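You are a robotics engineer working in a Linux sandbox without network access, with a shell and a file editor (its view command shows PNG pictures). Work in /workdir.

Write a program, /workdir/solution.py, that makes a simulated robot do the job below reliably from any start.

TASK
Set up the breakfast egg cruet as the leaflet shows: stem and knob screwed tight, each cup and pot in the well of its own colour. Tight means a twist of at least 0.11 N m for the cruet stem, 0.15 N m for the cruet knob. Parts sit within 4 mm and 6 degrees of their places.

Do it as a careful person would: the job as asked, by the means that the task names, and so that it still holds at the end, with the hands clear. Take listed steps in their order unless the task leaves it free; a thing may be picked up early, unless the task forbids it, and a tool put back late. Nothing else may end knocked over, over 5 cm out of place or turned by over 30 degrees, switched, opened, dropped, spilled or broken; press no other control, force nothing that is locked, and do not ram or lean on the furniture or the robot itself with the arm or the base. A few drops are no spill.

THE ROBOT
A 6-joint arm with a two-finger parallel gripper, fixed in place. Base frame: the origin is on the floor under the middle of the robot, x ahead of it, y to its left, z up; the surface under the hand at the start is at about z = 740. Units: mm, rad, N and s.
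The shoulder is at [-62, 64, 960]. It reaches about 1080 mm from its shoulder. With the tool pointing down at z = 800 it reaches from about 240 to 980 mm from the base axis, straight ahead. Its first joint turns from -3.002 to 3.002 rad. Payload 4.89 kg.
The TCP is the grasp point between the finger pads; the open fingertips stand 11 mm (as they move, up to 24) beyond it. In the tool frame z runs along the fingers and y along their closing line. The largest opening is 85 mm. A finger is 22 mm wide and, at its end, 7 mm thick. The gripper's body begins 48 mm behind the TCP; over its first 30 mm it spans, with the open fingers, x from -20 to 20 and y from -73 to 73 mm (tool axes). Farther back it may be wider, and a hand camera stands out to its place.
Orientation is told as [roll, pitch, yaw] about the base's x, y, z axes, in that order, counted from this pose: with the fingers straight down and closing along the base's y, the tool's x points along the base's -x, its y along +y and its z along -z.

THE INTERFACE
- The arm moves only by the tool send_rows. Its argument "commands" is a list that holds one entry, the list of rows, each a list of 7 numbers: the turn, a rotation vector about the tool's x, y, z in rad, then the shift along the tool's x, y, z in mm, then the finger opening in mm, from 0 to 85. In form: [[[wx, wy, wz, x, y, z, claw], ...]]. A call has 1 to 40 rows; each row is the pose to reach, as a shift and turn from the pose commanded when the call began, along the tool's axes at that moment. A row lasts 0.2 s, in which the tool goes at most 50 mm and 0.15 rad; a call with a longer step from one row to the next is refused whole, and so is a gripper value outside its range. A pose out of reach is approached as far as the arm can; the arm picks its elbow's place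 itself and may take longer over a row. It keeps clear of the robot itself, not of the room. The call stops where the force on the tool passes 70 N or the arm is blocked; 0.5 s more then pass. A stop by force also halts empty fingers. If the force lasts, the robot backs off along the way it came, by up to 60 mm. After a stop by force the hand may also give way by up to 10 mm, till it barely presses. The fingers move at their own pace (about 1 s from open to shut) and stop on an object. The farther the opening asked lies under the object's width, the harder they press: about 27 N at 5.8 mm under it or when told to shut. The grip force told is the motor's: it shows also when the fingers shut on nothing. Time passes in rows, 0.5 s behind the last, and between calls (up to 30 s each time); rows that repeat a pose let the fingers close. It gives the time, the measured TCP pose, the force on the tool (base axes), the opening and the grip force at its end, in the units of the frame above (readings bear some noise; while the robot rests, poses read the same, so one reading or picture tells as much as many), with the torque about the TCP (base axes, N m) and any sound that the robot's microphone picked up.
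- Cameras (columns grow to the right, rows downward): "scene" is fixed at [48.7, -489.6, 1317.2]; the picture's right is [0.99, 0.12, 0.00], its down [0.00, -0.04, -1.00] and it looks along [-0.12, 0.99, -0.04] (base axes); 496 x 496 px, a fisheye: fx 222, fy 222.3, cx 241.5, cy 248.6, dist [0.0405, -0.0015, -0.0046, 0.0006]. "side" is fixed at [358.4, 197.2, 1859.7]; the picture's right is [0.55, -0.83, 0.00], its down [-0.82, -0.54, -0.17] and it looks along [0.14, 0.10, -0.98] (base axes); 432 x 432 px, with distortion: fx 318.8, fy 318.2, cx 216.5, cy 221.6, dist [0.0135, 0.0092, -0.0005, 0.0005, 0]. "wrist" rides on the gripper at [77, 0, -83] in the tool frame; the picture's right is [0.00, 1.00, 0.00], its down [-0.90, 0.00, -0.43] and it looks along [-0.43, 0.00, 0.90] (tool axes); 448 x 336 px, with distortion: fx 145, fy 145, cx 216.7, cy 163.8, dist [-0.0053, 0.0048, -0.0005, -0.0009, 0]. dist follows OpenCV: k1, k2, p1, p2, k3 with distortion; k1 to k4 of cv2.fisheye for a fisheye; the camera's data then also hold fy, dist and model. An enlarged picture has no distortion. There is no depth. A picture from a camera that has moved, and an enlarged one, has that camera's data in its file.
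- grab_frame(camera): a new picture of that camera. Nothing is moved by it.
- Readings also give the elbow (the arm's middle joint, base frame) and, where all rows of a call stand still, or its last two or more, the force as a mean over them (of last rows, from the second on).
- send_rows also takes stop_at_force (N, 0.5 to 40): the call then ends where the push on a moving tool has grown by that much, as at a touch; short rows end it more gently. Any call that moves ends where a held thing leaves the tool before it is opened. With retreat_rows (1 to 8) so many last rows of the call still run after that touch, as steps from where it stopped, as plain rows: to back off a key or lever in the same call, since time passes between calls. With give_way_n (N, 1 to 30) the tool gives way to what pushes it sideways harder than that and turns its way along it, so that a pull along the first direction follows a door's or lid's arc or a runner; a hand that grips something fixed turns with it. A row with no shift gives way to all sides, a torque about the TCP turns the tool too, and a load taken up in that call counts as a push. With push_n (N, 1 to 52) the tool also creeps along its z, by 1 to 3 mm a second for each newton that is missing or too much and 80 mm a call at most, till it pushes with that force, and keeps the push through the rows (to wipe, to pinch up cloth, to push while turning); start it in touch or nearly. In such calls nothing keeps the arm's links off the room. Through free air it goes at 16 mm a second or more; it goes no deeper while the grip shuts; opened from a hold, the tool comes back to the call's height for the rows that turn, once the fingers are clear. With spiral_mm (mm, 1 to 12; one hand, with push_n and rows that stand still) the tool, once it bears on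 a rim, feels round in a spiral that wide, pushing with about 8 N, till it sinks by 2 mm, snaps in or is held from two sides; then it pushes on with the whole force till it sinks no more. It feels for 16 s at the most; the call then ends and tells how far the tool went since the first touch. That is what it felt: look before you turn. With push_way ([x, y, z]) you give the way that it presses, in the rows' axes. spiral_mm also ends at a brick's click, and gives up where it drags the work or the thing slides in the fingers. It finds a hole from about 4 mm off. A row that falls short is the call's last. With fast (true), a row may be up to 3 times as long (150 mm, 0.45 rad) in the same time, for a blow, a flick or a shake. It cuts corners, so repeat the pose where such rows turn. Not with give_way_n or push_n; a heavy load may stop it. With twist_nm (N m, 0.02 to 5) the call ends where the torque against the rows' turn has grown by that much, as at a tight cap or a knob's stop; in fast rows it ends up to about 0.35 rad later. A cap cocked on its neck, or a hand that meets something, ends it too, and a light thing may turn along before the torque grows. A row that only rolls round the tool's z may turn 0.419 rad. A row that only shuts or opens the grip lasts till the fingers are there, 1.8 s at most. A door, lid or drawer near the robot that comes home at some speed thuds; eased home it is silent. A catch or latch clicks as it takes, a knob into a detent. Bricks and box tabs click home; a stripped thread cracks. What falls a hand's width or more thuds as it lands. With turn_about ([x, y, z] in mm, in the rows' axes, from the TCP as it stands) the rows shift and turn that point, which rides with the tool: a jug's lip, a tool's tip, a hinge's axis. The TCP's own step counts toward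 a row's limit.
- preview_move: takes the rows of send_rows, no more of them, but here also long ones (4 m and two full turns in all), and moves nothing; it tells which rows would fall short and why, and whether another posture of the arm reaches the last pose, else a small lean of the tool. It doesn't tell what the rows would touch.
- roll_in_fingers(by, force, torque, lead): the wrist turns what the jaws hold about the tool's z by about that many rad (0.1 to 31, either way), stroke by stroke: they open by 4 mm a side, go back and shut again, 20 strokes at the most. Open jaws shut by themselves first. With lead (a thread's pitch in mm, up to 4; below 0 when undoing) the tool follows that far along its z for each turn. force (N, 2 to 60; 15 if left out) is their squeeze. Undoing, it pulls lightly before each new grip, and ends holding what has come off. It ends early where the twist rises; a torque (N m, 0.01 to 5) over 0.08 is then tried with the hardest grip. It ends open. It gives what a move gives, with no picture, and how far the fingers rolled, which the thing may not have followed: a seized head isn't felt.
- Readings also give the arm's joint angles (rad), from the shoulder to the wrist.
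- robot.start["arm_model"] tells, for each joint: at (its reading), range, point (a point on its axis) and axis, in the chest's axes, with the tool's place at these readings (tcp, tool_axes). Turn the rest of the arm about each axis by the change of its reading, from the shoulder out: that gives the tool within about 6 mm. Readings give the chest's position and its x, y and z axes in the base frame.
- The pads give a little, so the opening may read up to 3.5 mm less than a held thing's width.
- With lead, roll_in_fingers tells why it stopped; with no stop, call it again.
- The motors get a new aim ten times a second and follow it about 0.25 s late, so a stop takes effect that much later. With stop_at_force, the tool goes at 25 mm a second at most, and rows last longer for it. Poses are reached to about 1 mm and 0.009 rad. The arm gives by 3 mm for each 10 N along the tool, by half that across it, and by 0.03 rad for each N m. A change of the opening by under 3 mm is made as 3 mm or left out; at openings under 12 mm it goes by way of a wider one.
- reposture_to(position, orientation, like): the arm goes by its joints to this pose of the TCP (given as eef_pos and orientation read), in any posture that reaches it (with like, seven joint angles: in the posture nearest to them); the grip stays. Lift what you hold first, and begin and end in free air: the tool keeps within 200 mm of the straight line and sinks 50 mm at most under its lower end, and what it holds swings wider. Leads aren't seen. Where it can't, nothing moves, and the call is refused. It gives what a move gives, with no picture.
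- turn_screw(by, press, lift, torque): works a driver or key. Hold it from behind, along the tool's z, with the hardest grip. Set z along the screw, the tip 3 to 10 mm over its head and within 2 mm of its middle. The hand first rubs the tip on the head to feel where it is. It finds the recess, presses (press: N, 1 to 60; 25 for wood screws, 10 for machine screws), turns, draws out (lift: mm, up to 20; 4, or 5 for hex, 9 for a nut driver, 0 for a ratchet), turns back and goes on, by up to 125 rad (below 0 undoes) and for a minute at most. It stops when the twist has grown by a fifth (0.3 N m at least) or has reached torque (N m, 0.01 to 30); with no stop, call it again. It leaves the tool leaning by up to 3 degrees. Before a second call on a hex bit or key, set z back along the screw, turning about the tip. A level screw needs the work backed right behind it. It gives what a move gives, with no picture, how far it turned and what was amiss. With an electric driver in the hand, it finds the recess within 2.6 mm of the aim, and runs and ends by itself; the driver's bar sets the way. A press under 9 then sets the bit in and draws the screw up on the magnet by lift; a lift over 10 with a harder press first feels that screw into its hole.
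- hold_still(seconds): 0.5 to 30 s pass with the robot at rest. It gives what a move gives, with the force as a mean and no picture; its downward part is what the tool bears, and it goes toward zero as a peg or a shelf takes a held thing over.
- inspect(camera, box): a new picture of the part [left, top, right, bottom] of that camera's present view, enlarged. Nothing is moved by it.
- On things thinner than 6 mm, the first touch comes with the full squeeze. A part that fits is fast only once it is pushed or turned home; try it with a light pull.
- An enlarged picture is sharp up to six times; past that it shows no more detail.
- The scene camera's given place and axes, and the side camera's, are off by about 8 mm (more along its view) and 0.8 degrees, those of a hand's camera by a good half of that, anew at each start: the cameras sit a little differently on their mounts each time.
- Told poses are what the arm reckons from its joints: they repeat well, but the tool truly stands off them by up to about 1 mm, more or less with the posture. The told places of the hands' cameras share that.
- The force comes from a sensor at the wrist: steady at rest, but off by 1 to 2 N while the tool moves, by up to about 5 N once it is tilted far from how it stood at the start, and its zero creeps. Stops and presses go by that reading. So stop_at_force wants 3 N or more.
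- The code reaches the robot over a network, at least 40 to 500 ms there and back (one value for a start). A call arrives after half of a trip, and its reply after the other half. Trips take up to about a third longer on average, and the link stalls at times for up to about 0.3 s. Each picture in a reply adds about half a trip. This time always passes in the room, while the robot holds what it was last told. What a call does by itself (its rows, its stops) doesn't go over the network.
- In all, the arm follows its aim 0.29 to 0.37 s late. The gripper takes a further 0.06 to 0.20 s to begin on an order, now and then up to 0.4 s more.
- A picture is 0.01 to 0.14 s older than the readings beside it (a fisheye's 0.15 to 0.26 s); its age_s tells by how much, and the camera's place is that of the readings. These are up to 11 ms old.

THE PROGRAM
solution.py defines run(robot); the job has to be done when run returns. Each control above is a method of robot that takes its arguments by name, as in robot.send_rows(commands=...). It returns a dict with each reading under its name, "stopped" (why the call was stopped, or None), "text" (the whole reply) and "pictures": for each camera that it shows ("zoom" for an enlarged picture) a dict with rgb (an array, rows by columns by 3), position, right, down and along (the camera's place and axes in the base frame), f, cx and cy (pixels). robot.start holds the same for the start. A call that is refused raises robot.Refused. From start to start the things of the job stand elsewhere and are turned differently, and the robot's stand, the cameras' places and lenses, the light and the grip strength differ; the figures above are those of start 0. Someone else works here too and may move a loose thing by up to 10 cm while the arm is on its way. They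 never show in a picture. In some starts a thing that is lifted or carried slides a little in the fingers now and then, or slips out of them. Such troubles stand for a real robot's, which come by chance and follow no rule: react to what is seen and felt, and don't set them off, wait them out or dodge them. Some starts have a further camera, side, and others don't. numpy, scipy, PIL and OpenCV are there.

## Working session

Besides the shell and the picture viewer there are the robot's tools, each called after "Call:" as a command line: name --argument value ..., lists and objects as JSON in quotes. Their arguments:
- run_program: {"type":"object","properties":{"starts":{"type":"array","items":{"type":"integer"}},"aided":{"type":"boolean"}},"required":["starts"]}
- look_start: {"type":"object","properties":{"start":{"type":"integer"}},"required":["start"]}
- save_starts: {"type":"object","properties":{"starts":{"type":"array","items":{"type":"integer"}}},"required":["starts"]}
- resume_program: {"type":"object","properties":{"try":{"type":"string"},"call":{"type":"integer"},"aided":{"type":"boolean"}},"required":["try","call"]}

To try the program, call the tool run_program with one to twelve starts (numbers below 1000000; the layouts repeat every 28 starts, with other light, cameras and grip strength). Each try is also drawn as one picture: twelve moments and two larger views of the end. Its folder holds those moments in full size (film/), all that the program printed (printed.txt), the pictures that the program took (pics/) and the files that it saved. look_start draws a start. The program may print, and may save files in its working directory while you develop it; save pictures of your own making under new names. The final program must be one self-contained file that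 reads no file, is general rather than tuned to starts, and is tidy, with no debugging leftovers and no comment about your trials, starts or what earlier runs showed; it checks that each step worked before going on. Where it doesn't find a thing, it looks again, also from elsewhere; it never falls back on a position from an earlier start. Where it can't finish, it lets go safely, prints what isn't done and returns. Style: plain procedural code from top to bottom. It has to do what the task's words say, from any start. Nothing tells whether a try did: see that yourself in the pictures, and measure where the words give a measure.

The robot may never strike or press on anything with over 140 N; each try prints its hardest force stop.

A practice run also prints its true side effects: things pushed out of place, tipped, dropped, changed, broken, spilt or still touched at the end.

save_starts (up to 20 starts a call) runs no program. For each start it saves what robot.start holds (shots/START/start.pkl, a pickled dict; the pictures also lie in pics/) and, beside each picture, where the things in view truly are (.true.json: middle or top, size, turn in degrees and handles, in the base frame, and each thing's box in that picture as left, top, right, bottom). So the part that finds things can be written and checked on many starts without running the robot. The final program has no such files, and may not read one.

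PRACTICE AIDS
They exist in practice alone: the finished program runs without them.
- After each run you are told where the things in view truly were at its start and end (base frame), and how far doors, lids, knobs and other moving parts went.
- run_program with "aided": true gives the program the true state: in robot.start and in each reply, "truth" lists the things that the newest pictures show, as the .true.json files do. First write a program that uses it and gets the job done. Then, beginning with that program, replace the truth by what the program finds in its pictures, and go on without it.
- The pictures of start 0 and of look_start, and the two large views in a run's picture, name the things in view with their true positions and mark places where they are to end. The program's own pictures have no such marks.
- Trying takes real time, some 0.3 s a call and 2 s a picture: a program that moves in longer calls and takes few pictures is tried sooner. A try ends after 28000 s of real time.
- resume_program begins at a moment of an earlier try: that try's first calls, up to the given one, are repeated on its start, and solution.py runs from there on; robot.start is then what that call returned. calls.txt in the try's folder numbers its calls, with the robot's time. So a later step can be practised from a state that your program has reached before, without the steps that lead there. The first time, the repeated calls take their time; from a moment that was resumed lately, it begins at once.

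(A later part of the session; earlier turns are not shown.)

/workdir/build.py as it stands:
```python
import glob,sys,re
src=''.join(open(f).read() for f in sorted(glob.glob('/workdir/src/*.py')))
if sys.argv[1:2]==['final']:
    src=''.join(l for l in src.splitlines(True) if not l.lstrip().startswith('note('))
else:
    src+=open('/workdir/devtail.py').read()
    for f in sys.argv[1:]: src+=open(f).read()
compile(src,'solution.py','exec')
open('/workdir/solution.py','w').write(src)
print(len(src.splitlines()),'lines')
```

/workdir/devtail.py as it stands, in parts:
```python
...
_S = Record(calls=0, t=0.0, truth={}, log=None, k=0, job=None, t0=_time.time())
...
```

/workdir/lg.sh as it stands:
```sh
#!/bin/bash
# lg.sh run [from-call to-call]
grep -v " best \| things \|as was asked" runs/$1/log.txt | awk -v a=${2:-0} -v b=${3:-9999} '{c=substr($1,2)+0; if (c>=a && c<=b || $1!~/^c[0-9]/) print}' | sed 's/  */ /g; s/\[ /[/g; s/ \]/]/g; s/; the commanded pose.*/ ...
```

Call:
run_program --starts '[122,123,124,125,126,127,128,129,130,131,132,133]'

```text
start 122: the program ran to its end; ended at 1165 s after 485 calls; force stops 0; side effects: none; picture: runs/025_start122/film.png
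truly, at the start (base frame, mm): cruet base middle [699.0, 366.0, 755.0], turned -44.0 degrees; spoon ring middle [1083.0, 295.0, 750.0], turned 26.0 degrees; red egg cup middle [765.0, 505.0, 763.0], turned -138.0 degrees; boiled egg middle [713.0, 79.0, 768.0], turned -168.0 degrees; egg spoon middle [462.0, 695.0, 812.0], turned -30.0 degrees; yellow egg cup middle [521.0, 276.0, 763.0], turned 20.0 degrees; boiled egg middle [1075.0, 100.0, 768.0], turned -162.0 degrees; egg spoon middle [508.0, 668.0, 812.0], turned -30.0 degrees; green egg cup middle [690.0, 570.0, 763.0], turned -112.0 degrees; boiled egg middle [778.0, 5.0, 768.0], turned 89.0 degrees; egg spoon middle [555.0, 641.0, 812.0], turned -30.0 degrees; blue egg cup middle [380.0, 730.0, 763.0], turned -118.0 degrees; boiled egg middle [856.0, 395.0, 768.0], turned -144.0 degrees; egg spoon middle [602.0, 614.0, 812.0], turned -30.0 degrees; salt pot middle [612.0, 711.0, 770.0], turned -104.0 degrees; pepper pot middle [420.0, 461.0, 770.0], turned -14.0 degrees
truly, at the end (base frame, mm): cruet base middle [699.0, 365.0, 755.0], turned -44.0 degrees; spoon ring middle [699.0, 365.0, 858.0], turned 45.0 degrees; red egg cup middle [623.0, 368.0, 773.0], turned -153.0 degrees; boiled egg middle [775.0, 360.0, 804.0], turned -5.0 degrees; egg spoon middle [674.0, 389.0, 844.0], turned -135.0 degrees; yellow egg cup middle [705.0, 289.0, 773.0], turned 80.0 degrees; boiled egg middle [624.0, 369.0, 804.0], turned -142.0 degrees; egg spoon middle [723.0, 388.0, 844.0], turned 136.0 degrees; green egg cup middle [692.0, 440.0, 773.0], turned 158.0 degrees; boiled egg middle [693.0, 440.0, 804.0], turned 30.0 degrees; egg spoon middle [722.0, 341.0, 844.0], turned 46.0 degrees; blue egg cup middle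 [775.0, 361.0, 773.0], turned 27.0 degrees; boiled egg middle [706.0, 288.0, 804.0], turned -85.0 degrees; egg spoon middle [675.0, 340.0, 844.0], turned -44.0 degrees; salt pot middle [616.0, 446.0, 780.0], turned -89.0 degrees; pepper pot middle [782.0, 284.0, 780.0], turned -36.0 degrees
The cruet is set up.

start 123: the program ran to its end; ended at 1193 s after 475 calls; force stops 0; side effects: none; picture: runs/025_start123/film.png
truly, at the start (base frame, mm): cruet base middle [611.0, 419.0, 755.0], turned -42.0 degrees; spoon ring middle [805.0, 470.0, 750.0], turned 139.0 degrees; red egg cup middle [441.0, 610.0, 763.0], turned 73.0 degrees; boiled egg middle [681.0, 188.0, 768.0], turned -68.0 degrees; egg spoon middle [434.0, 792.0, 812.0], turned -45.0 degrees; yellow egg cup middle [269.0, 561.0, 763.0], turned 40.0 degrees; boiled egg middle [895.0, 140.0, 768.0], turned 164.0 degrees; egg spoon middle [472.0, 753.0, 812.0], turned -45.0 degrees; green egg cup middle [698.0, 539.0, 763.0], turned -35.0 degrees; boiled egg middle [1039.0, 378.0, 768.0], turned -100.0 degrees; egg spoon middle [510.0, 715.0, 812.0], turned -45.0 degrees; blue egg cup middle [428.0, 405.0, 763.0], turned -41.0 degrees; boiled egg middle [938.0, 357.0, 768.0], turned 108.0 degrees; egg spoon middle [549.0, 677.0, 812.0], turned -45.0 degrees; salt pot middle [636.0, 597.0, 770.0], turned -37.0 degrees; pepper pot middle [284.0, 798.0, 770.0], turned -20.0 degrees
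truly, at the end (base frame, mm): cruet base middle [608.0, 418.0, 755.0], turned -42.0 degrees; spoon ring middle [608.0, 419.0, 858.0], turned 137.0 degrees; red egg cup middle [531.0, 420.0, 773.0], turned 50.0 degrees; boiled egg middle [599.0, 495.0, 804.0], turned -142.0 degrees; egg spoon middle [583.0, 442.0, 844.0], turned -132.0 degrees; yellow egg cup middle [617.0, 343.0, 773.0], turned 55.0 degrees; boiled egg middle [684.0, 416.0, 804.0], turned -37.0 degrees; egg spoon middle [631.0, 443.0, 844.0], turned 137.0 degrees; green egg cup middle [599.0, 494.0, 773.0], turned -126.0 degrees; boiled egg middle [532.0, 419.0, 804.0], turned -91.0 degrees; egg spoon middle [585.0, 393.0, 844.0], turned -42.0 degrees; blue egg cup middle [684.0, 416.0, 773.0], turned 87.0 degrees; boiled egg middle [618.0, 344.0, 804.0], turned 169.0 degrees; egg spoon middle [633.0, 396.0, 844.0], turned 47.0 degrees; salt pot middle [522.0, 496.0, 780.0], turned -45.0 degrees; pepper pot middle [694.0, 340.0, 780.0], turned -72.0 degrees
The cruet is set up.

start 124: the program ran to its end; ended at 1112 s after 463 calls; force stops 0; side effects: none; picture: runs/025_start124/film.png
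truly, at the start (base frame, mm): cruet base middle [564.0, 313.0, 755.0], turned 47.0 degrees; spoon ring middle [748.0, 261.0, 750.0], turned 153.0 degrees; red egg cup middle [375.0, 330.0, 763.0], turned 64.0 degrees; boiled egg middle [1004.0, 161.0, 768.0], turned -49.0 degrees; egg spoon middle [450.0, 623.0, 812.0], turned -47.0 degrees; yellow egg cup middle [377.0, 476.0, 763.0], turned 74.0 degrees; boiled egg middle [616.0, 98.0, 768.0], turned -84.0 degrees; egg spoon middle [487.0, 584.0, 812.0], turned -47.0 degrees; green egg cup middle [309.0, 392.0, 763.0], turned -37.0 degrees; boiled egg middle [891.0, -11.0, 768.0], turned 25.0 degrees; egg spoon middle [524.0, 544.0, 812.0], turned -47.0 degrees; blue egg cup middle [437.0, 404.0, 763.0], turned 98.0 degrees; boiled egg middle [909.0, 154.0, 768.0], turned 46.0 degrees; egg spoon middle [561.0, 505.0, 812.0], turned -47.0 degrees; salt pot middle [242.0, 499.0, 770.0], turned -67.0 degrees; pepper pot middle [322.0, 642.0, 770.0], turned -112.0 degrees
truly, at the end (base frame, mm): cruet base middle [563.0, 313.0, 755.0], turned 47.0 degrees; spoon ring middle [563.0, 312.0, 858.0], turned -130.0 degrees; red egg cup middle [561.0, 235.0, 773.0], turned 101.0 degrees; boiled egg middle [562.0, 236.0, 804.0], turned 20.0 degrees; egg spoon middle [584.0, 338.0, 844.0], turned 137.0 degrees; yellow egg cup middle [639.0, 322.0, 773.0], turned -166.0 degrees; boiled egg middle [565.0, 388.0, 804.0], turned -161.0 degrees; egg spoon middle [536.0, 334.0, 844.0], turned -132.0 degrees; green egg cup middle [487.0, 304.0, 773.0], turned -52.0 degrees; boiled egg middle [487.0, 304.0, 804.0], turned 56.0 degrees; egg spoon middle [541.0, 286.0, 844.0], turned -42.0 degrees; blue egg cup middle [565.0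, 389.0, 773.0], turned 0.0 degrees; boiled egg middle [640.0, 321.0, 804.0], turned -143.0 degrees; egg spoon middle [588.0, 290.0, 844.0], turned 48.0 degrees; salt pot middle [483.0, 228.0, 780.0], turned -105.0 degrees; pepper pot middle [641.0, 398.0, 780.0], turned -149.0 degrees
The cruet is set up.

start 125: the program ran to its end; ended at 1323 s after 510 calls; force stops 0; side effects: none; picture: runs/025_start125/film.png
truly, at the start (base frame, mm): cruet base middle [499.0, -47.0, 755.0], turned -63.0 degrees; spoon ring middle [730.0, -169.0, 750.0], turned -150.0 degrees; red egg cup middle [623.0, 280.0, 763.0], turned 162.0 degrees; boiled egg middle [663.0, -531.0, 768.0], turned 134.0 degrees; egg spoon middle [784.0, 246.0, 812.0], turned -93.0 degrees; yellow egg cup middle [376.0, 226.0, 763.0], turned 124.0 degrees; boiled egg middle [394.0, -457.0, 768.0], turned 80.0 degrees; egg spoon middle [781.0, 192.0, 812.0], turned -93.0 degrees; green egg cup middle [821.0, 401.0, 763.0], turned 69.0 degrees; boiled egg middle [736.0, -36.0, 768.0], turned -161.0 degrees; egg spoon middle [778.0, 138.0, 812.0], turned -93.0 degrees; blue egg cup middle [683.0, 145.0, 763.0], turned 0.0 degrees; boiled egg middle [795.0, -409.0, 768.0], turned 72.0 degrees; egg spoon middle [775.0, 85.0, 812.0], turned -93.0 degrees; salt pot middle [695.0, 309.0, 770.0], turned -172.0 degrees; pepper pot middle [524.0, 194.0, 770.0], turned 86.0 degrees
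truly, at the end (base frame, mm): cruet base middle [499.0, -47.0, 755.0], turned -63.0 degrees; spoon ring middle [499.0, -48.0, 858.0], turned -154.0 degrees; red egg cup middle [429.0, -18.0, 773.0], turned 117.0 degrees; boiled egg middle [519.0, 26.0, 804.0], turned 67.0 degrees; egg spoon middle [530.0, -33.0, 844.0], turned 117.0 degrees; yellow egg cup middle [482.0, -122.0, 773.0], turned 161.0 degrees; boiled egg middle [429.0, -18.0, 804.0], turned 109.0 degrees; egg spoon middle [484.0, -17.0, 844.0], turned -153.0 degrees; green egg cup middle [519.0, 26.0, 773.0], turned -36.0 degrees; boiled egg middle [571.0, -76.0, 804.0], turned -3.0 degrees; egg spoon middle [469.0, -63.0, 844.0], turned -63.0 degrees; blue egg cup middle [571.0, -76.0, 773.0], turned -180.0 degrees; boiled egg middle [483.0, -122.0, 804.0], turned 167.0 degrees; egg spoon middle [514.0, -78.0, 844.0], turned 27.0 degrees; salt pot middle [447.0, 56.0, 780.0], turned 158.0 degrees; pepper pot middle [551.0, -150.0, 780.0], turned 48.0 degrees
The cruet is set up.

start 126: the program ran to its end; ended at 1275 s after 494 calls; force stops 0; side effects: none; picture: runs/025_start126/film.png
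truly, at the start (base frame, mm): cruet base middle [591.0, 495.0, 755.0], turned 34.0 degrees; spoon ring middle [936.0, 407.0, 750.0], turned -22.0 degrees; red egg cup middle [500.0, 629.0, 763.0], turned -160.0 degrees; boiled egg middle [660.0, 307.0, 768.0], turned -144.0 degrees; egg spoon middle [462.0, 817.0, 812.0], turned -45.0 degrees; yellow egg cup middle [349.0, 548.0, 763.0], turned 38.0 degrees; boiled egg middle [554.0, 248.0, 768.0], turned 138.0 degrees; egg spoon middle [501.0, 779.0, 812.0], turned -45.0 degrees; green egg cup middle [263.0, 747.0, 763.0], turned 117.0 degrees; boiled egg middle [711.0, 100.0, 768.0], turned -70.0 degrees; egg spoon middle [539.0, 741.0, 812.0], turned -45.0 degrees; blue egg cup middle [295.0, 633.0, 763.0], turned -140.0 degrees; boiled egg middle [772.0, 447.0, 768.0], turned 107.0 degrees; egg spoon middle [577.0, 703.0, 812.0], turned -45.0 degrees; salt pot middle [588.0, 867.0, 770.0], turned -154.0 degrees; pepper pot middle [375.0, 721.0, 770.0], turned -13.0 degrees
truly, at the end (base frame, mm): cruet base middle [590.0, 496.0, 755.0], turned 34.0 degrees; spoon ring middle [590.0, 495.0, 858.0], turned 33.0 degrees; red egg cup middle [570.0, 422.0, 773.0], turned -152.0 degrees; boiled egg middle [515.0, 505.0, 804.0], turned 177.0 degrees; egg spoon middle [572.0, 524.0, 844.0], turned -147.0 degrees; yellow egg cup middle [666.0, 487.0, 773.0], turned 136.0 degrees; boiled egg middle [667.0, 487.0, 804.0], turned -79.0 degrees; egg spoon middle [619.0, 513.0, 844.0], turned 124.0 degrees; green egg cup middle [515.0, 504.0, 773.0], turned 65.0 degrees; boiled egg middle [571.0, 422.0, 804.0], turned -12.0 degrees; egg spoon middle [560.0, 477.0, 844.0], turned -55.0 degrees; blue egg cup middle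 [610.0, 570.0, 773.0], turned 78.0 degrees; boiled egg middle [609.0, 570.0, 804.0], turned -6.0 degrees; egg spoon middle [607.0, 467.0, 844.0], turned 34.0 degrees; salt pot middle [494.0, 431.0, 780.0], turned -58.0 degrees; pepper pot middle [686.0, 561.0, 780.0], turned -59.0 degrees
The cruet is set up.

start 127: the program ran to its end; ended at 3474 s after 887 calls; force stops 0; side effects: none; picture: runs/025_start127/film.png
truly, at the start (base frame, mm): cruet base middle [518.0, 309.0, 755.0], turned -42.0 degrees; spoon ring middle [954.0, 105.0, 750.0], turned 45.0 degrees; red egg cup middle [333.0, 411.0, 763.0], turned -89.0 degrees; boiled egg middle [685.0, 474.0, 768.0], turned 174.0 degrees; egg spoon middle [323.0, 665.0, 812.0], turned -39.0 degrees; yellow egg cup middle [247.0, 517.0, 763.0], turned -68.0 degrees; boiled egg middle [701.0, 118.0, 768.0], turned -147.0 degrees; egg spoon middle [365.0, 631.0, 812.0], turned -39.0 degrees; green egg cup middle [522.0, 510.0, 763.0], turned 12.0 degrees; boiled egg middle [780.0, 347.0, 768.0], turned -75.0 degrees; egg spoon middle [407.0, 598.0, 812.0], turned -39.0 degrees; blue egg cup middle [242.0, 718.0, 763.0], turned 111.0 degrees; boiled egg middle [851.0, 280.0, 768.0], turned 74.0 degrees; egg spoon middle [449.0, 564.0, 812.0], turned -39.0 degrees; salt pot middle [110.0, 584.0, 770.0], turned -143.0 degrees; pepper pot middle [412.0, 788.0, 770.0], turned -18.0 degrees
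truly, at the end (base frame, mm): cruet base middle [486.0, 695.0, 755.0], turned -33.0 degrees; spoon ring middle [954.0, 105.0, 750.0], turned 45.0 degrees; red egg cup middle [353.0, 491.0, 763.0], turned -82.0 degrees; boiled egg middle [685.0, 474.0, 768.0], turned 174.0 degrees; egg spoon middle [229.0, 733.0, 812.0], turned -48.0 degrees; yellow egg cup middle [233.0, 551.0, 763.0], turned -60.0 degrees; boiled egg middle [701.0, 118.0, 768.0], turned -147.0 degrees; egg spoon middle [265.0, 693.0, 812.0], turned -48.0 degrees; green egg cup middle [522.0, 510.0, 763.0], turned 12.0 degrees; boiled egg middle [780.0, 347.0, 768.0], turned -75.0 degrees; egg spoon middle [301.0, 653.0, 812.0], turned -48.0 degrees; blue egg cup middle [190.0, 766.0, 763.0], turned 105.0 degrees; boiled egg middle [851.0, 280.0, 768.0], turned 74.0 degrees; egg spoon middle [335.0, 614.0, 812.0], turned -34.0 degrees; salt pot middle [110.0, 584.0, 770.0], turned -143.0 degrees; pepper pot middle [428.0, 845.0, 770.0], turned -23.0 degrees
Trouble with the stem: it was not found.
Trouble with the cruet: the base was not found.
Trouble with the stem: it was not found.
Trouble with the cruet: the base was not found.
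Trouble with the red cup: the base was not found.
Trouble with the cruet: the base was not found.
Trouble with the red cup: the base was not found.
Trouble with the cruet: the base was not found.
Trouble with the red cup: the base was not found.
Trouble with the cruet: the base was not found.
Trouble with the red cup: the base was not found.
Trouble with the cruet: the base was not found.
Trouble with the red cup: the base was not found.
Trouble with the cruet: the base was not found.
Trouble with the red cup: the base was not found.
Trouble with the cruet: the base was not found.
Trouble with the red cup: the base was not found.
Trouble with the cruet: the base was not found.
Trouble with the red cup: the base was not found.
Trouble with the cruet: the base was not found.
Trouble with the yellow cup: the base was not found.
Trouble with the cruet: the base was not found.
Not done: stem, ring, knob, red cup, yellow cup, green cup, blue cup, white pot, black pot, egg, egg, egg, egg, spoon, spoon, spoon, spoon.

start 128: the program ran to its end; ended at 1114 s after 447 calls; force stops 0; side effects: none; picture: runs/025_start128/film.png
truly, at the start (base frame, mm): cruet base middle [550.0, 319.0, 755.0], turned -143.0 degrees; spoon ring middle [943.0, 266.0, 750.0], turned 172.0 degrees; red egg cup middle [465.0, 505.0, 763.0], turned 15.0 degrees; boiled egg middle [724.0, -19.0, 768.0], turned 76.0 degrees; egg spoon middle [417.0, 682.0, 812.0], turned -37.0 degrees; yellow egg cup middle [333.0, 524.0, 763.0], turned -155.0 degrees; boiled egg middle [809.0, 295.0, 768.0], turned 50.0 degrees; egg spoon middle [460.0, 649.0, 812.0], turned -37.0 degrees; green egg cup middle [278.0, 719.0, 763.0], turned -8.0 degrees; boiled egg middle [798.0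, 12.0, 768.0], turned 107.0 degrees; egg spoon middle [503.0, 616.0, 812.0], turned -37.0 degrees; blue egg cup middle [226.0, 562.0, 763.0], turned 71.0 degrees; boiled egg middle [964.0, 112.0, 768.0], turned 67.0 degrees; egg spoon middle [546.0, 583.0, 812.0], turned -37.0 degrees; salt pot middle [584.0, 812.0, 770.0], turned 176.0 degrees; pepper pot middle [320.0, 644.0, 770.0], turned -99.0 degrees
truly, at the end (base frame, mm): cruet base middle [551.0, 319.0, 755.0], turned -143.0 degrees; spoon ring middle [550.0, 319.0, 858.0], turned -141.0 degrees; red egg cup middle [566.0, 393.0, 773.0], turned -105.0 degrees; boiled egg middle [625.0, 314.0, 804.0], turned -111.0 degrees; egg spoon middle [577.0, 340.0, 844.0], turned 127.0 degrees; yellow egg cup middle [475.0, 324.0, 773.0], turned 171.0 degrees; boiled egg middle [535.0, 245.0, 804.0], turned 96.0 degrees; egg spoon middle [529.0, 346.0, 844.0], turned -142.0 degrees; green egg cup middle [626.0, 315.0, 773.0], turned 90.0 degrees; boiled egg middle [475.0, 323.0, 804.0], turned 128.0 degrees; egg spoon middle [524.0, 297.0, 844.0], turned -52.0 degrees; blue egg cup middle [535.0, 245.0, 773.0], turned 70.0 degrees; boiled egg middle [565.0, 393.0, 804.0], turned -14.0 degrees; egg spoon middle [571.0, 293.0, 844.0], turned 38.0 degrees; salt pot middle [643.0, 389.0, 780.0], turned 127.0 degrees; pepper pot middle [458.0, 249.0, 780.0], turned -145.0 degrees
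The cruet is set up.

start 129: the program ran to its end; ended at 1181 s after 491 calls; force stops 0; side effects: none; picture: runs/025_start129/film.png
truly, at the start (base frame, mm): cruet base middle [390.0, 446.0, 755.0], turned 26.0 degrees; spoon ring middle [714.0, 423.0, 750.0], turned -42.0 degrees; red egg cup middle [332.0, 680.0, 763.0], turned -20.0 degrees; boiled egg middle [803.0, 471.0, 768.0], turned 66.0 degrees; egg spoon middle [196.0, 910.0, 812.0], turned -40.0 degrees; yellow egg cup middle [118.0, 846.0, 763.0], turned 116.0 degrees; boiled egg middle [482.0, 257.0, 768.0], turned 69.0 degrees; egg spoon middle [238.0, 875.0, 812.0], turned -40.0 degrees; green egg cup middle [209.0, 722.0, 763.0], turned 49.0 degrees; boiled egg middle [806.0, 213.0, 768.0], turned 156.0 degrees; egg spoon middle [279.0, 840.0, 812.0], turned -40.0 degrees; blue egg cup middle [167.0, 525.0, 763.0], turned -115.0 degrees; boiled egg middle [863.0, 366.0, 768.0], turned 174.0 degrees; egg spoon middle [320.0, 805.0, 812.0], turned -40.0 degrees; salt pot middle [424.0, 946.0, 770.0], turned -171.0 degrees; pepper pot middle [386.0, 879.0, 770.0], turned -17.0 degrees
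truly, at the end (base frame, mm): cruet base middle [389.0, 446.0, 755.0], turned 26.0 degrees; spoon ring middle [389.0, 446.0, 858.0], turned -64.0 degrees; red egg cup middle [359.0, 377.0, 773.0], turned -34.0 degrees; boiled egg middle [358.0, 376.0, 804.0], turned 128.0 degrees; egg spoon middle [375.0, 477.0, 844.0], turned -156.0 degrees; yellow egg cup middle [463.0, 426.0, 773.0], turned -173.0 degrees; boiled egg middle [418.0, 516.0, 804.0], turned -44.0 degrees; egg spoon middle [419.0, 460.0, 844.0], turned 115.0 degrees; green egg cup middle [316.0, 466.0, 773.0], turned -14.0 degrees; boiled egg middle [463.0, 427.0, 804.0], turned -62.0 degrees; egg spoon middle [358.0, 431.0, 844.0], turned -64.0 degrees; blue egg cup middle [419.0, 517.0, 773.0], turned 84.0 degrees; boiled egg middle [315.0, 466.0, 804.0], turned 130.0 degrees; egg spoon middle [405.0, 415.0, 844.0], turned 27.0 degrees; salt pot middle [285.0, 396.0, 780.0], turned 171.0 degrees; pepper pot middle [493.0, 497.0, 780.0], turned -39.0 degrees
Trouble with the yellow cup: it slipped out of the fingers.
The cruet is set up.

start 130: the program ran to its end; ended at 1272 s after 456 calls; force stops 0; side effects: none; picture: runs/025_start130/film.png
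truly, at the start (base frame, mm): cruet base middle [518.0, 458.0, 755.0], turned -146.0 degrees; spoon ring middle [945.0, 419.0, 750.0], turned -97.0 degrees; red egg cup middle [398.0, 750.0, 763.0], turned 135.0 degrees; boiled egg middle [756.0, 33.0, 768.0], turned -150.0 degrees; egg spoon middle [399.0, 889.0, 812.0], turned -46.0 degrees; yellow egg cup middle [680.0, 640.0, 763.0], turned -103.0 degrees; boiled egg middle [745.0, 544.0, 768.0], turned 21.0 degrees; egg spoon middle [437.0, 850.0, 812.0], turned -46.0 degrees; green egg cup middle [491.0, 672.0, 763.0], turned -157.0 degrees; boiled egg middle [831.0, 62.0, 768.0], turned -175.0 degrees; egg spoon middle [474.0, 811.0, 812.0], turned -46.0 degrees; blue egg cup middle [347.0, 531.0, 763.0], turned 58.0 degrees; boiled egg middle [647.0, 353.0, 768.0], turned -40.0 degrees; egg spoon middle [512.0, 772.0, 812.0], turned -46.0 degrees; salt pot middle [247.0, 489.0, 770.0], turned 80.0 degrees; pepper pot middle [243.0, 699.0, 770.0], turned 32.0 degrees
truly, at the end (base frame, mm): cruet base middle [516.0, 458.0, 755.0], turned -147.0 degrees; spoon ring middle [516.0, 457.0, 858.0], turned -56.0 degrees; red egg cup middle [538.0, 531.0, 773.0], turned -8.0 degrees; boiled egg middle [441.0, 469.0, 804.0], turned -127.0 degrees; egg spoon middle [536.0, 429.0, 844.0], turned 33.0 degrees; yellow egg cup middle [441.0, 468.0, 773.0], turned -125.0 degrees; boiled egg middle [593.0, 447.0, 804.0], turned 146.0 degrees; egg spoon middle [497.0, 485.0, 844.0], turned -147.0 degrees; green egg cup middle [593.0, 448.0, 773.0], turned -53.0 degrees; boiled egg middle [539.0, 531.0, 804.0], turned 105.0 degrees; egg spoon middle [545.0, 477.0, 844.0], turned 123.0 degrees; blue egg cup middle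 [496.0, 384.0, 773.0], turned 58.0 degrees; boiled egg middle [497.0, 384.0, 804.0], turned 23.0 degrees; egg spoon middle [489.0, 438.0, 844.0], turned -57.0 degrees; salt pot middle [614.0, 522.0, 780.0], turned 42.0 degrees; pepper pot middle [420.0, 394.0, 780.0], turned -5.0 degrees
The cruet is set up.

start 131: the program ran to its end; ended at 1237 s after 463 calls; force stops 0; side effects: none; picture: runs/025_start131/film.png
truly, at the start (base frame, mm): cruet base middle [627.0, 282.0, 755.0], turned -154.0 degrees; spoon ring middle [901.0, 245.0, 750.0], turned -26.0 degrees; red egg cup middle [392.0, 404.0, 763.0], turned 7.0 degrees; boiled egg middle [843.0, -170.0, 768.0], turned 60.0 degrees; egg spoon middle [498.0, 641.0, 812.0], turned -45.0 degrees; yellow egg cup middle [473.0, 755.0, 763.0], turned -162.0 degrees; boiled egg middle [688.0, 42.0, 768.0], turned -79.0 degrees; egg spoon middle [536.0, 603.0, 812.0], turned -45.0 degrees; green egg cup middle [256.0, 393.0, 763.0], turned 52.0 degrees; boiled egg middle [787.0, -34.0, 768.0], turned 17.0 degrees; egg spoon middle [574.0, 564.0, 812.0], turned -45.0 degrees; blue egg cup middle [253.0, 502.0, 763.0], turned 127.0 degrees; boiled egg middle [1013.0, 62.0, 768.0], turned -172.0 degrees; egg spoon middle [612.0, 526.0, 812.0], turned -45.0 degrees; salt pot middle [471.0, 442.0, 770.0], turned 9.0 degrees; pepper pot middle [595.0, 657.0, 770.0], turned 97.0 degrees
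truly, at the end (base frame, mm): cruet base middle [625.0, 283.0, 755.0], turned -154.0 degrees; spoon ring middle [626.0, 284.0, 858.0], turned 25.0 degrees; red egg cup middle [656.0, 353.0, 773.0], turned -128.0 degrees; boiled egg middle [656.0, 353.0, 804.0], turned -17.0 degrees; egg spoon middle [612.0, 315.0, 844.0], turned -155.0 degrees; yellow egg cup middle [552.0, 303.0, 773.0], turned 153.0 degrees; boiled egg middle [596.0, 213.0, 804.0], turned 8.0 degrees; egg spoon middle [657.0, 297.0, 844.0], turned 115.0 degrees; green egg cup middle [700.0, 264.0, 773.0], turned 149.0 degrees; boiled egg middle [551.0, 304.0, 804.0], turned 34.0 degrees; egg spoon middle [595.0, 268.0, 844.0], turned -63.0 degrees; blue egg cup middle [596.0, 213.0, 773.0], turned 120.0 degrees; boiled egg middle [700.0, 265.0, 804.0], turned -22.0 degrees; egg spoon middle [640.0, 253.0, 844.0], turned 27.0 degrees; salt pot middle [729.0, 333.0, 780.0], turned -21.0 degrees; pepper pot middle [522.0, 232.0, 780.0], turned -165.0 degrees
The cruet is set up.

start 132: the program ran to its end; ended at 1297 s after 486 calls; force stops 0; side effects: none; picture: runs/025_start132/film.png
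truly, at the start (base frame, mm): cruet base middle [549.0, 276.0, 755.0], turned 32.0 degrees; spoon ring middle [869.0, 271.0, 750.0], turned -35.0 degrees; red egg cup middle [403.0, 522.0, 763.0], turned 64.0 degrees; boiled egg middle [751.0, 408.0, 768.0], turned -106.0 degrees; egg spoon middle [454.0, 715.0, 812.0], turned -46.0 degrees; yellow egg cup middle [312.0, 636.0, 763.0], turned -170.0 degrees; boiled egg middle [624.0, 100.0, 768.0], turned -45.0 degrees; egg spoon middle [492.0, 676.0, 812.0], turned -46.0 degrees; green egg cup middle [409.0, 382.0, 763.0], turned -131.0 degrees; boiled egg middle [908.0, 129.0, 768.0], turned 70.0 degrees; egg spoon middle [529.0, 637.0, 812.0], turned -46.0 degrees; blue egg cup middle [614.0, 511.0, 763.0], turned 87.0 degrees; boiled egg middle [763.0, -39.0, 768.0], turned 173.0 degrees; egg spoon middle [566.0, 598.0, 812.0], turned -46.0 degrees; salt pot middle [485.0, 547.0, 770.0], turned -78.0 degrees; pepper pot middle [241.0, 715.0, 770.0], turned -16.0 degrees
truly, at the end (base frame, mm): cruet base middle [546.0, 274.0, 755.0], turned 32.0 degrees; spoon ring middle [545.0, 273.0, 858.0], turned 32.0 degrees; red egg cup middle [523.0, 201.0, 773.0], turned 67.0 degrees; boiled egg middle [470.0, 285.0, 804.0], turned -122.0 degrees; egg spoon middle [528.0, 303.0, 844.0], turned -148.0 degrees; yellow egg cup middle [620.0, 262.0, 773.0], turned -81.0 degrees; boiled egg middle [569.0, 345.0, 804.0], turned -134.0 degrees; egg spoon middle [574.0, 291.0, 844.0], turned 121.0 degrees; green egg cup middle [470.0, 286.0, 773.0], turned -146.0 degrees; boiled egg middle [522.0, 200.0, 804.0], turned 124.0 degrees; egg spoon middle [563.0, 245.0, 844.0], turned 32.0 degrees; blue egg cup middle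 [568.0, 345.0, 773.0], turned -11.0 degrees; boiled egg middle [620.0, 261.0, 804.0], turned -21.0 degrees; egg spoon middle [517.0, 255.0, 844.0], turned -57.0 degrees; salt pot middle [447.0, 212.0, 780.0], turned -107.0 degrees; pepper pot middle [644.0, 334.0, 780.0], turned -75.0 degrees
The cruet is set up.

start 133: the program ran to its end; ended at 1257 s after 486 calls; force stops 0; side effects: none; picture: runs/025_start133/film.png
truly, at the start (base frame, mm): cruet base middle [581.0, 285.0, 755.0], turned 48.0 degrees; spoon ring middle [906.0, 234.0, 750.0], turned 141.0 degrees; red egg cup middle [306.0, 282.0, 763.0], turned 10.0 degrees; boiled egg middle [607.0, 114.0, 768.0], turned 26.0 degrees; egg spoon middle [388.0, 739.0, 812.0], turned -46.0 degrees; yellow egg cup middle [303.0, 689.0, 763.0], turned -58.0 degrees; boiled egg middle [1000.0, 198.0, 768.0], turned 57.0 degrees; egg spoon middle [425.0, 700.0, 812.0], turned -46.0 degrees; green egg cup middle [431.0, 344.0, 763.0], turned -66.0 degrees; boiled egg middle [880.0, -70.0, 768.0], turned 52.0 degrees; egg spoon middle [463.0, 661.0, 812.0], turned -46.0 degrees; blue egg cup middle [590.0, 498.0, 763.0], turned 33.0 degrees; boiled egg middle [668.0, -25.0, 768.0], turned 4.0 degrees; egg spoon middle [500.0, 623.0, 812.0], turned -46.0 degrees; salt pot middle [413.0, 553.0, 770.0], turned 14.0 degrees; pepper pot middle [210.0, 561.0, 770.0], turned -27.0 degrees
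truly, at the end (base frame, mm): cruet base middle [580.0, 285.0, 755.0], turned 48.0 degrees; spoon ring middle [580.0, 284.0, 858.0], turned -133.0 degrees; red egg cup middle [579.0, 209.0, 773.0], turned 35.0 degrees; boiled egg middle [655.0, 295.0, 804.0], turned -162.0 degrees; egg spoon middle [602.0, 309.0, 844.0], turned 138.0 degrees; yellow egg cup middle [655.0, 294.0, 773.0], turned 48.0 degrees; boiled egg middle [505.0, 274.0, 804.0], turned 63.0 degrees; egg spoon middle [554.0, 308.0, 844.0], turned -132.0 degrees; green egg cup middle [505.0, 275.0, 773.0], turned -82.0 degrees; boiled egg middle [579.0, 209.0, 804.0], turned 173.0 degrees; egg spoon middle [557.0, 259.0, 844.0], turned -41.0 degrees; blue egg cup middle [582.0, 361.0, 773.0], turned -64.0 degrees; boiled egg middle [581.0, 361.0, 804.0], turned -57.0 degrees; egg spoon middle [605.0, 261.0, 844.0], turned 49.0 degrees; salt pot middle [503.0, 198.0, 780.0], turned -23.0 degrees; pepper pot middle [658.0, 371.0, 780.0], turned -65.0 degrees
The cruet is set up.
```

View /workdir/runs/025_start127/film.png

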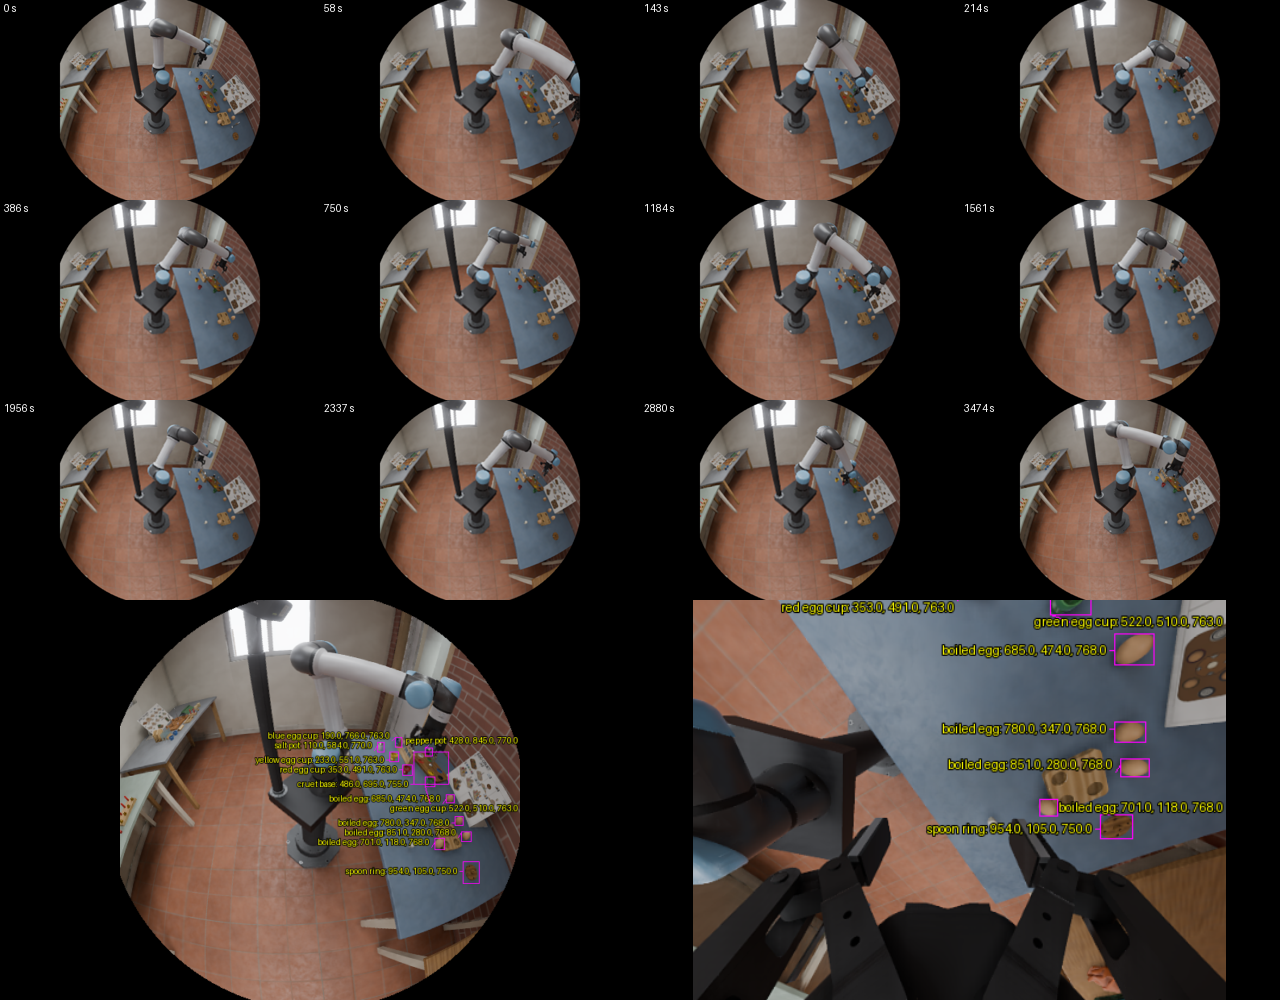

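```bash
cd /workdir; sed -n 40,110p runs/025_start127/calls.txt | tr '\n' ';' | cut -c1-3000; ls runs/025_start127/pics | sed -n 1,120p | tr '\n' ' '
```

```text
40 81.6 s send_rows;41 82.0 s inspect;42 82.3 s inspect;43 117.4 s send_rows;44 119.8 s send_rows;45 120.2 s inspect;46 121.9 s send_rows;47 125.1 s send_rows;48 127.1 s send_rows;49 127.4 s inspect;50 129.7 s send_rows;51 135.1 s send_rows;52 140.0 s send_rows;53 142.8 s send_rows;54 143.1 s inspect;55 143.7 s inspect;56 146.2 s send_rows;57 147.6 s send_rows;58 149.0 s send_rows;59 152.0 s send_rows;60 168.4 s send_rows;61 173.4 s send_rows;62 178.3 s send_rows;63 180.5 s send_rows;64 181.8 s hold_still;65 184.3 s send_rows;66 185.7 s send_rows;67 187.1 s send_rows;68 192.3 s send_rows;69 197.3 s send_rows;70 200.3 s send_rows;71 200.6 s inspect;72 202.8 s send_rows;73 204.7 s send_rows;74 206.6 s send_rows;75 208.7 s send_rows;76 208.9 s inspect;77 211.0 s send_rows;78 212.4 s send_rows;79 213.7 s send_rows;80 216.9 s send_rows;81 218.9 s send_rows;82 223.9 s send_rows;83 225.1 s send_rows;84 227.1 s send_rows;85 227.4 s inspect;86 232.5 s send_rows;87 232.8 s inspect;88 237.9 s send_rows;89 238.2 s inspect;90 261.7 s send_rows;91 266.5 s send_rows;92 266.8 s inspect;93 271.9 s send_rows;94 272.2 s inspect;95 277.3 s send_rows;96 278.7 s send_rows;97 279.0 s inspect;98 298.9 s send_rows;99 303.2 s send_rows;100 303.5 s inspect;101 308.2 s send_rows;102 308.6 s inspect;103 313.7 s send_rows;104 315.1 s send_rows;105 315.4 s inspect;106 350.5 s send_rows;107 354.8 s send_rows;108 355.1 s inspect;109 360.2 s send_rows;110 360.5 s inspect;
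000_scene.json 000_scene.png 000_side.json 000_side.png 000_wrist.json 000_wrist.png 002_zoom.json 002_zoom.png 004_zoom.json 004_zoom.png 007_zoom.json 007_zoom.png 009_zoom.json 009_zoom.png 012_zoom.json 012_zoom.png 014_zoom.json 014_zoom.png 017_zoom.json 017_zoom.png 020_zoom.json 020_zoom.png 022_zoom.json 022_zoom.png 026_zoom.json 026_zoom.png 030_zoom.json 030_zoom.png 031_zoom.json 031_zoom.png 033_zoom.json 033_zoom.png 035_zoom.json 035_zoom.png 037_zoom.json 037_zoom.png 038_zoom.json 038_zoom.png 041_zoom.json 041_zoom.png 042_zoom.json 042_zoom.png 044_zoom.json 044_zoom.png 046_zoom.json 046_zoom.png 048_zoom.json 048_zoom.png 049_zoom.json 049_zoom.png 052_zoom.json 052_zoom.png 053_zoom.json 053_zoom.png 058_zoom.json 058_zoom.png 063_zoom.json 063_zoom.png 070_zoom.json 070_zoom.png 071_zoom.json 071_zoom.png 091_zoom.json 091_zoom.png 097_zoom.json 097_zoom.png 108_zoom.json 108_zoom.png 110_zoom.json 110_zoom.png 113_zoom.json 113_zoom.png 117_zoom.json 117_zoom.png 119_zoom.json 119_zoom.png 123_zoom.json 123_zoom.png 127_zoom.json 127_zoom.png 129_zoom.json 129_zoom.png 133_zoom.json 133_zoom.png 137_zoom.json 137_zoom.png 139_zoom.json 139_zoom.png 141_zoom.json 141_zoom.png 145_zoom.json 145_zoom.png 147_zoom.json 147_zoom.png 150_zoom.json 150_zoom.png 154_zoom.json 154_zoom.png 156_zoom.json 156_zoom.png 159_zoom.json 159_zoom.png 163_zoom.json 163_zoom.png 165_zoom.json 165_zoom.png 167_zoom.json 167_zoom.png 171_zoom.json 171_zoom.png 173_zoom.json 173_zoom.png 176_zoom.json 176_zoom.png 180_zoom.json 180_zoom.png 182_zoom.json 182_zoom.png 184_zoom.json 184_zoom.png 
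```

```bash
cd /workdir && cat > dev_stop.py <<'EOF'


_read2 = read


def read(job, reply):
    _read2(job, reply)
    if _S.calls > 70:
        raise RuntimeError("dev stop")
EOF
python3 build.py dev_stop.py
```

```text
1860 lines
```

Call:
run_program --starts '[127]' --aided true

```text
start 127: the program ran to its end; ended at 276 s after 71 calls; force stops 0; side effects: none; picture: runs/026_start127/film.png
truly, at the start (base frame, mm): cruet base middle [518.0, 309.0, 755.0], turned -42.0 degrees; spoon ring middle [954.0, 105.0, 750.0], turned 45.0 degrees; red egg cup middle [333.0, 411.0, 763.0], turned -89.0 degrees; boiled egg middle [685.0, 474.0, 768.0], turned 174.0 degrees; egg spoon middle [323.0, 665.0, 812.0], turned -39.0 degrees; yellow egg cup middle [247.0, 517.0, 763.0], turned -68.0 degrees; boiled egg middle [701.0, 118.0, 768.0], turned -147.0 degrees; egg spoon middle [365.0, 631.0, 812.0], turned -39.0 degrees; green egg cup middle [522.0, 510.0, 763.0], turned 12.0 degrees; boiled egg middle [780.0, 347.0, 768.0], turned -75.0 degrees; egg spoon middle [407.0, 598.0, 812.0], turned -39.0 degrees; blue egg cup middle [242.0, 718.0, 763.0], turned 111.0 degrees; boiled egg middle [851.0, 280.0, 768.0], turned 74.0 degrees; egg spoon middle [449.0, 564.0, 812.0], turned -39.0 degrees; salt pot middle [110.0, 584.0, 770.0], turned -143.0 degrees; pepper pot middle [412.0, 788.0, 770.0], turned -18.0 degrees
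truly, at the end (base frame, mm): cruet base middle [518.0, 310.0, 755.0], turned -42.0 degrees; spoon ring middle [954.0, 105.0, 750.0], turned 45.0 degrees; red egg cup middle [333.0, 411.0, 763.0], turned -89.0 degrees; boiled egg middle [685.0, 474.0, 768.0], turned 174.0 degrees; egg spoon middle [323.0, 665.0, 812.0], turned -39.0 degrees; yellow egg cup middle [247.0, 517.0, 763.0], turned -68.0 degrees; boiled egg middle [701.0, 118.0, 768.0], turned -147.0 degrees; egg spoon middle [365.0, 631.0, 812.0], turned -39.0 degrees; green egg cup middle [522.0, 510.0, 763.0], turned 12.0 degrees; boiled egg middle [780.0, 347.0, 768.0], turned -75.0 degrees; egg spoon middle [407.0, 598.0, 812.0], turned -39.0 degrees; blue egg cup middle [242.0, 718.0, 763.0], turned 111.0 degrees; boiled egg middle [851.0, 280.0, 768.0], turned 74.0 degrees; egg spoon middle [449.0, 564.0, 812.0], turned -39.0 degrees; salt pot middle [110.0, 584.0, 770.0], turned -143.0 degrees; pepper pot middle [412.0, 788.0, 770.0], turned -18.0 degrees
job.pose, 75)])
    ~~~~~~^^^^^^^^^^^^^^^^^^^^^^^^^^^^^^^^^^^^^^^^^^^^^^^^^^^^^^^^^^^^^^^^^^^^^^^^^^^^^^^^^^^^^^^^^^
  File "solution.py", line 567, in follow
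    read(job, reply)
    ~~~~^^^^^^^^^^^^
  File "solution.py", line 1860, in read
    raise RuntimeError("dev stop")
RuntimeError: dev stop
```

```bash
cd /workdir && cp final_025.py solution.py; ./lg.sh 026_start127 43 80 | head -20; echo; for r in runs/02[0-4]_*; do grep -h " pulled \| spiral \| turned " $r/log.txt | sed 's/  */ /g' | cut -c1-140 | grep -B2 "pulled False" | sed "s|^|${r#runs/} |"; done | head -40; echo; grep -h " pulled True" runs/02[2-4]_*/log.txt | sed 's/  */ /g' | cut -c1-100 | head -70
```

```text
c45 t116 confirm stem <stem [882.9 184.7 739.9] yaw 0.0 s 0.69> [-0.02 0.39 -0.09] [-0.04 0.12 -0.03] #1 
c48 t123 closed stem Grip(height=69, width=22, skew=0) 21.90 [-0.09 0.17 -0.43 0 0] [0.8 0.5 0.4] False 
c49 t123 taken stem <stem [882.9 184.9 739.9] yaw 0.0 s 0.64> [-0.05 -0.07 0] #2 
c50 t125 draw out [0 0 0 0 0] 24.75 
c54 t138 hold stem 21.90 0.91 [0 0.1 0] 0.84 [0 0.1 0] #3 
c55 t138 board <base [517.2 310.2 740] yaw 138.0 s 0.95> [0 0.33 0] #4 | [0.8 -1.2 0] tilt 0 yaw -42.0
c57 t146 lowered stem 4.11 [-0.41 -0.11 4.11 0 0] [0.3 0.2 -3.2] 21.90 
c60 t157 turned [-0.1 0.5 -0.5] [517 310 848.9 -2.55 -0.01] None 
c62 t160 pulled True [-0.3 0.6 -0.6] [0 0 0 0 0] 
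c63 t225 rolled stem [516.9 309.9 847.3 -2.2 0.01] [0.5 0.4 -0.9] None 
c64 t259 rolled stem [517 310.4 847.2 0.4 0] [0.1 0.1 -0.9] the twist at the wrist rose to the torque asked for 
c66 t268 tighten stem [0.2 0.7 -1] 21.30 stopped in row 18: the torque grew by the amount asked
c69 t273 tighten stem [0.2 0.4 -0.5] 21.30 stopped in row 3: the torque grew by the amount asked
Traceback (most recent call last):
 File "solution.py", line 1847, in run
 _run(_Proxy(robot))
 ~~~~^^^^^^^^^^^^^^^
 File "solution.py", line 1757, in run
 assemble(job)
 ~~~~~~~~^^^^^


c68 t158 pulled True [-1.1 0.7 -1.2] [ 0.6 1.2 0.1 -0. -0.01] 
c156 t448 pulled True [-0.8 -0.4 -0.5] [-0.2 -0.1 0. 0. 0. ] 
c79 t199 pulled True [ 0. 0.2 -0.1] [0. 0.1 0. 0. 0. ] 
c134 t422 pulled True [ 0.6 -0.2 -0.1] [0. 0. 0. 0. 0.] 
c65 t166 pulled True [-0.9 0. 0.2] [ 1.7 1.4 0.1 0. -0.01] 
c194 t575 pulled True [-0.1 1.1 0.4] [ 0.1 0.2 0. -0. -0. ] 
c68 t171 pulled True [ 0.6 -0.5 0.2] [ 0.5 -0.3 0. 0. -0. ] 
c124 t398 pulled True [ 0.4 0.4 -0.3] [ 0. 0. 0. 0. -0.] 
c66 t156 pulled True [-0.1 -0.4 -0.9] [-0.1 0. 0. -0. 0. ] 
c146 t443 pulled True [ 0.4 -0.7 -0.4] [ 0. 0. 0. -0. 0.] 
c67 t147 pulled True [ 0.4 -0.7 0.3] [-0.1 0. 0. 0. 0. ] 
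c121 t346 pulled True [ 0.7 -4.4 0.2] [-0.2 1. -0.3 0. -0. ] 
c66 t152 pulled True [0. 0.2 0.1] [-0.1 0. 0. 0. -0. ] 
c119 t358 pulled True [0.1 0.1 0.3] [-0.1 0. 0. 0. -0. ] 
c68 t172 pulled True [ 0.3 0.2 -0.6] [-0.4 0.2 0. 0. 0. ] 
c123 t382 pulled True [ 1. -0.5 -0.9] [-0.1 0.1 0. 0. 0. ] 
c84 t199 pulled True [-0.3 0.1 -0.1] [-0.7 -0.5 0. -0.01 0. ] 
c69 t178 pulled True [-0.1 0.1 -0.2] [0. 0. 0. 0. 0.] 
c131 t427 pulled True [ 0.5 1.1 -0.8] [ 0.1 0. -0.1 -0. 0. ] 
c65 t149 pulled True [-0.5 0. -0.6] [-0.3 0.1 0. -0. -0. ] 
c118 t351 pulled True [ 0.1 -0.2 -0.7] [0. 0. 0.1 0. 0. ] 
c90 t217 pulled True [-0.2 -0.9 -0.4] [-0.1 0. 0. 0. -0. ] 
c148 t435 pulled True [ 0.9 -0.5 -0.2] [0.2 0.1 0. 0. 0. ] 
c64 t169 pulled True [-0.3 0.5 -0.6] [-0.1 -0.1 0. 0. 0. ] 
c147 t464 pulled True [ 0. 1. -0.1] [ 0. -0.1 0. 0. -0. ] 
c196 t733 pulled True [-0.1 -1.1 -1. ] [-0.4 0.4 0.2 0. 0. ] 
c279 t1056 pulled True [ 0.4 -0.6 0.1] [ 0.1 0. 0. -0. -0. ] 
c92 t243 pulled True [-0.5 -0.4 -0.3] [0.1 0. 0. 0. 0. ] 
c140 t443 pulled True [-0.2 0.6 -0.2] [0. 0.1 0. 0. 0. ] 
c116 t320 pulled True [-1.1 -0.2 0.4] [0. 0. 0. 0. 0.] 
c211 t668 pulled True [-0.9 0.3 0.4] [-0.2 0. 0. -0. 0. ] 
c92 t257 pulled True [ 0. 0. -0.2] [-0.1 -0.1 0. 0. 0. ] 
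c193 t584 pulled True [ 0.5 0. -0.4] [0. 0.1 0. 0. 0. ] 
c62 t145 pulled True [ 0.3 -0.4 0. ] [0. 0.1 0. 0. 0. ] 
c111 t339 pulled True [ 0.2 -0.6 0.8] [0. 0.1 0. 0. 0. ] 
c64 t154 pulled True [-0.2 -0.9 0.6] [-0.1 0. 0. 0. 0. ] 
c112 t349 pulled True [ 0.7 -0.9 -0.1] [0. 0.1 0. 0. 0. ] 
c65 t173 pulled True [-1.5 0.2 0.7] [-0.1 0. 0. 0. 0. ] 
c65 t148 pulled True [-0.3 -0.5 -0.6] [ 0. 0. 0. 0. -0.] 
c165 t452 pulled True [-0.5 0. -0.9] [ 0. 0. -0.1 0. -0. ] 
c64 t169 pulled True [-0.3 0.2 -0.9] [-0.1 0. 0. 0. 0. ] 
```

```bash
cd /workdir && cat > /tmp/s.py <<'EOF'
import cv2,numpy as np
ims=[cv2.imread(f'/workdir/runs/025_start127/pics/{k:03d}_zoom.png') for k in (58,63,70,71,91,97)]
ims=[cv2.resize(i,(560,420)) for i in ims]
cv2.imwrite('/workdir/v/a.png',np.vstack([np.hstack(ims[:3]),np.hstack(ims[3:])]))
EOF
python3 /tmp/s.py
```

```text
(no output)
```

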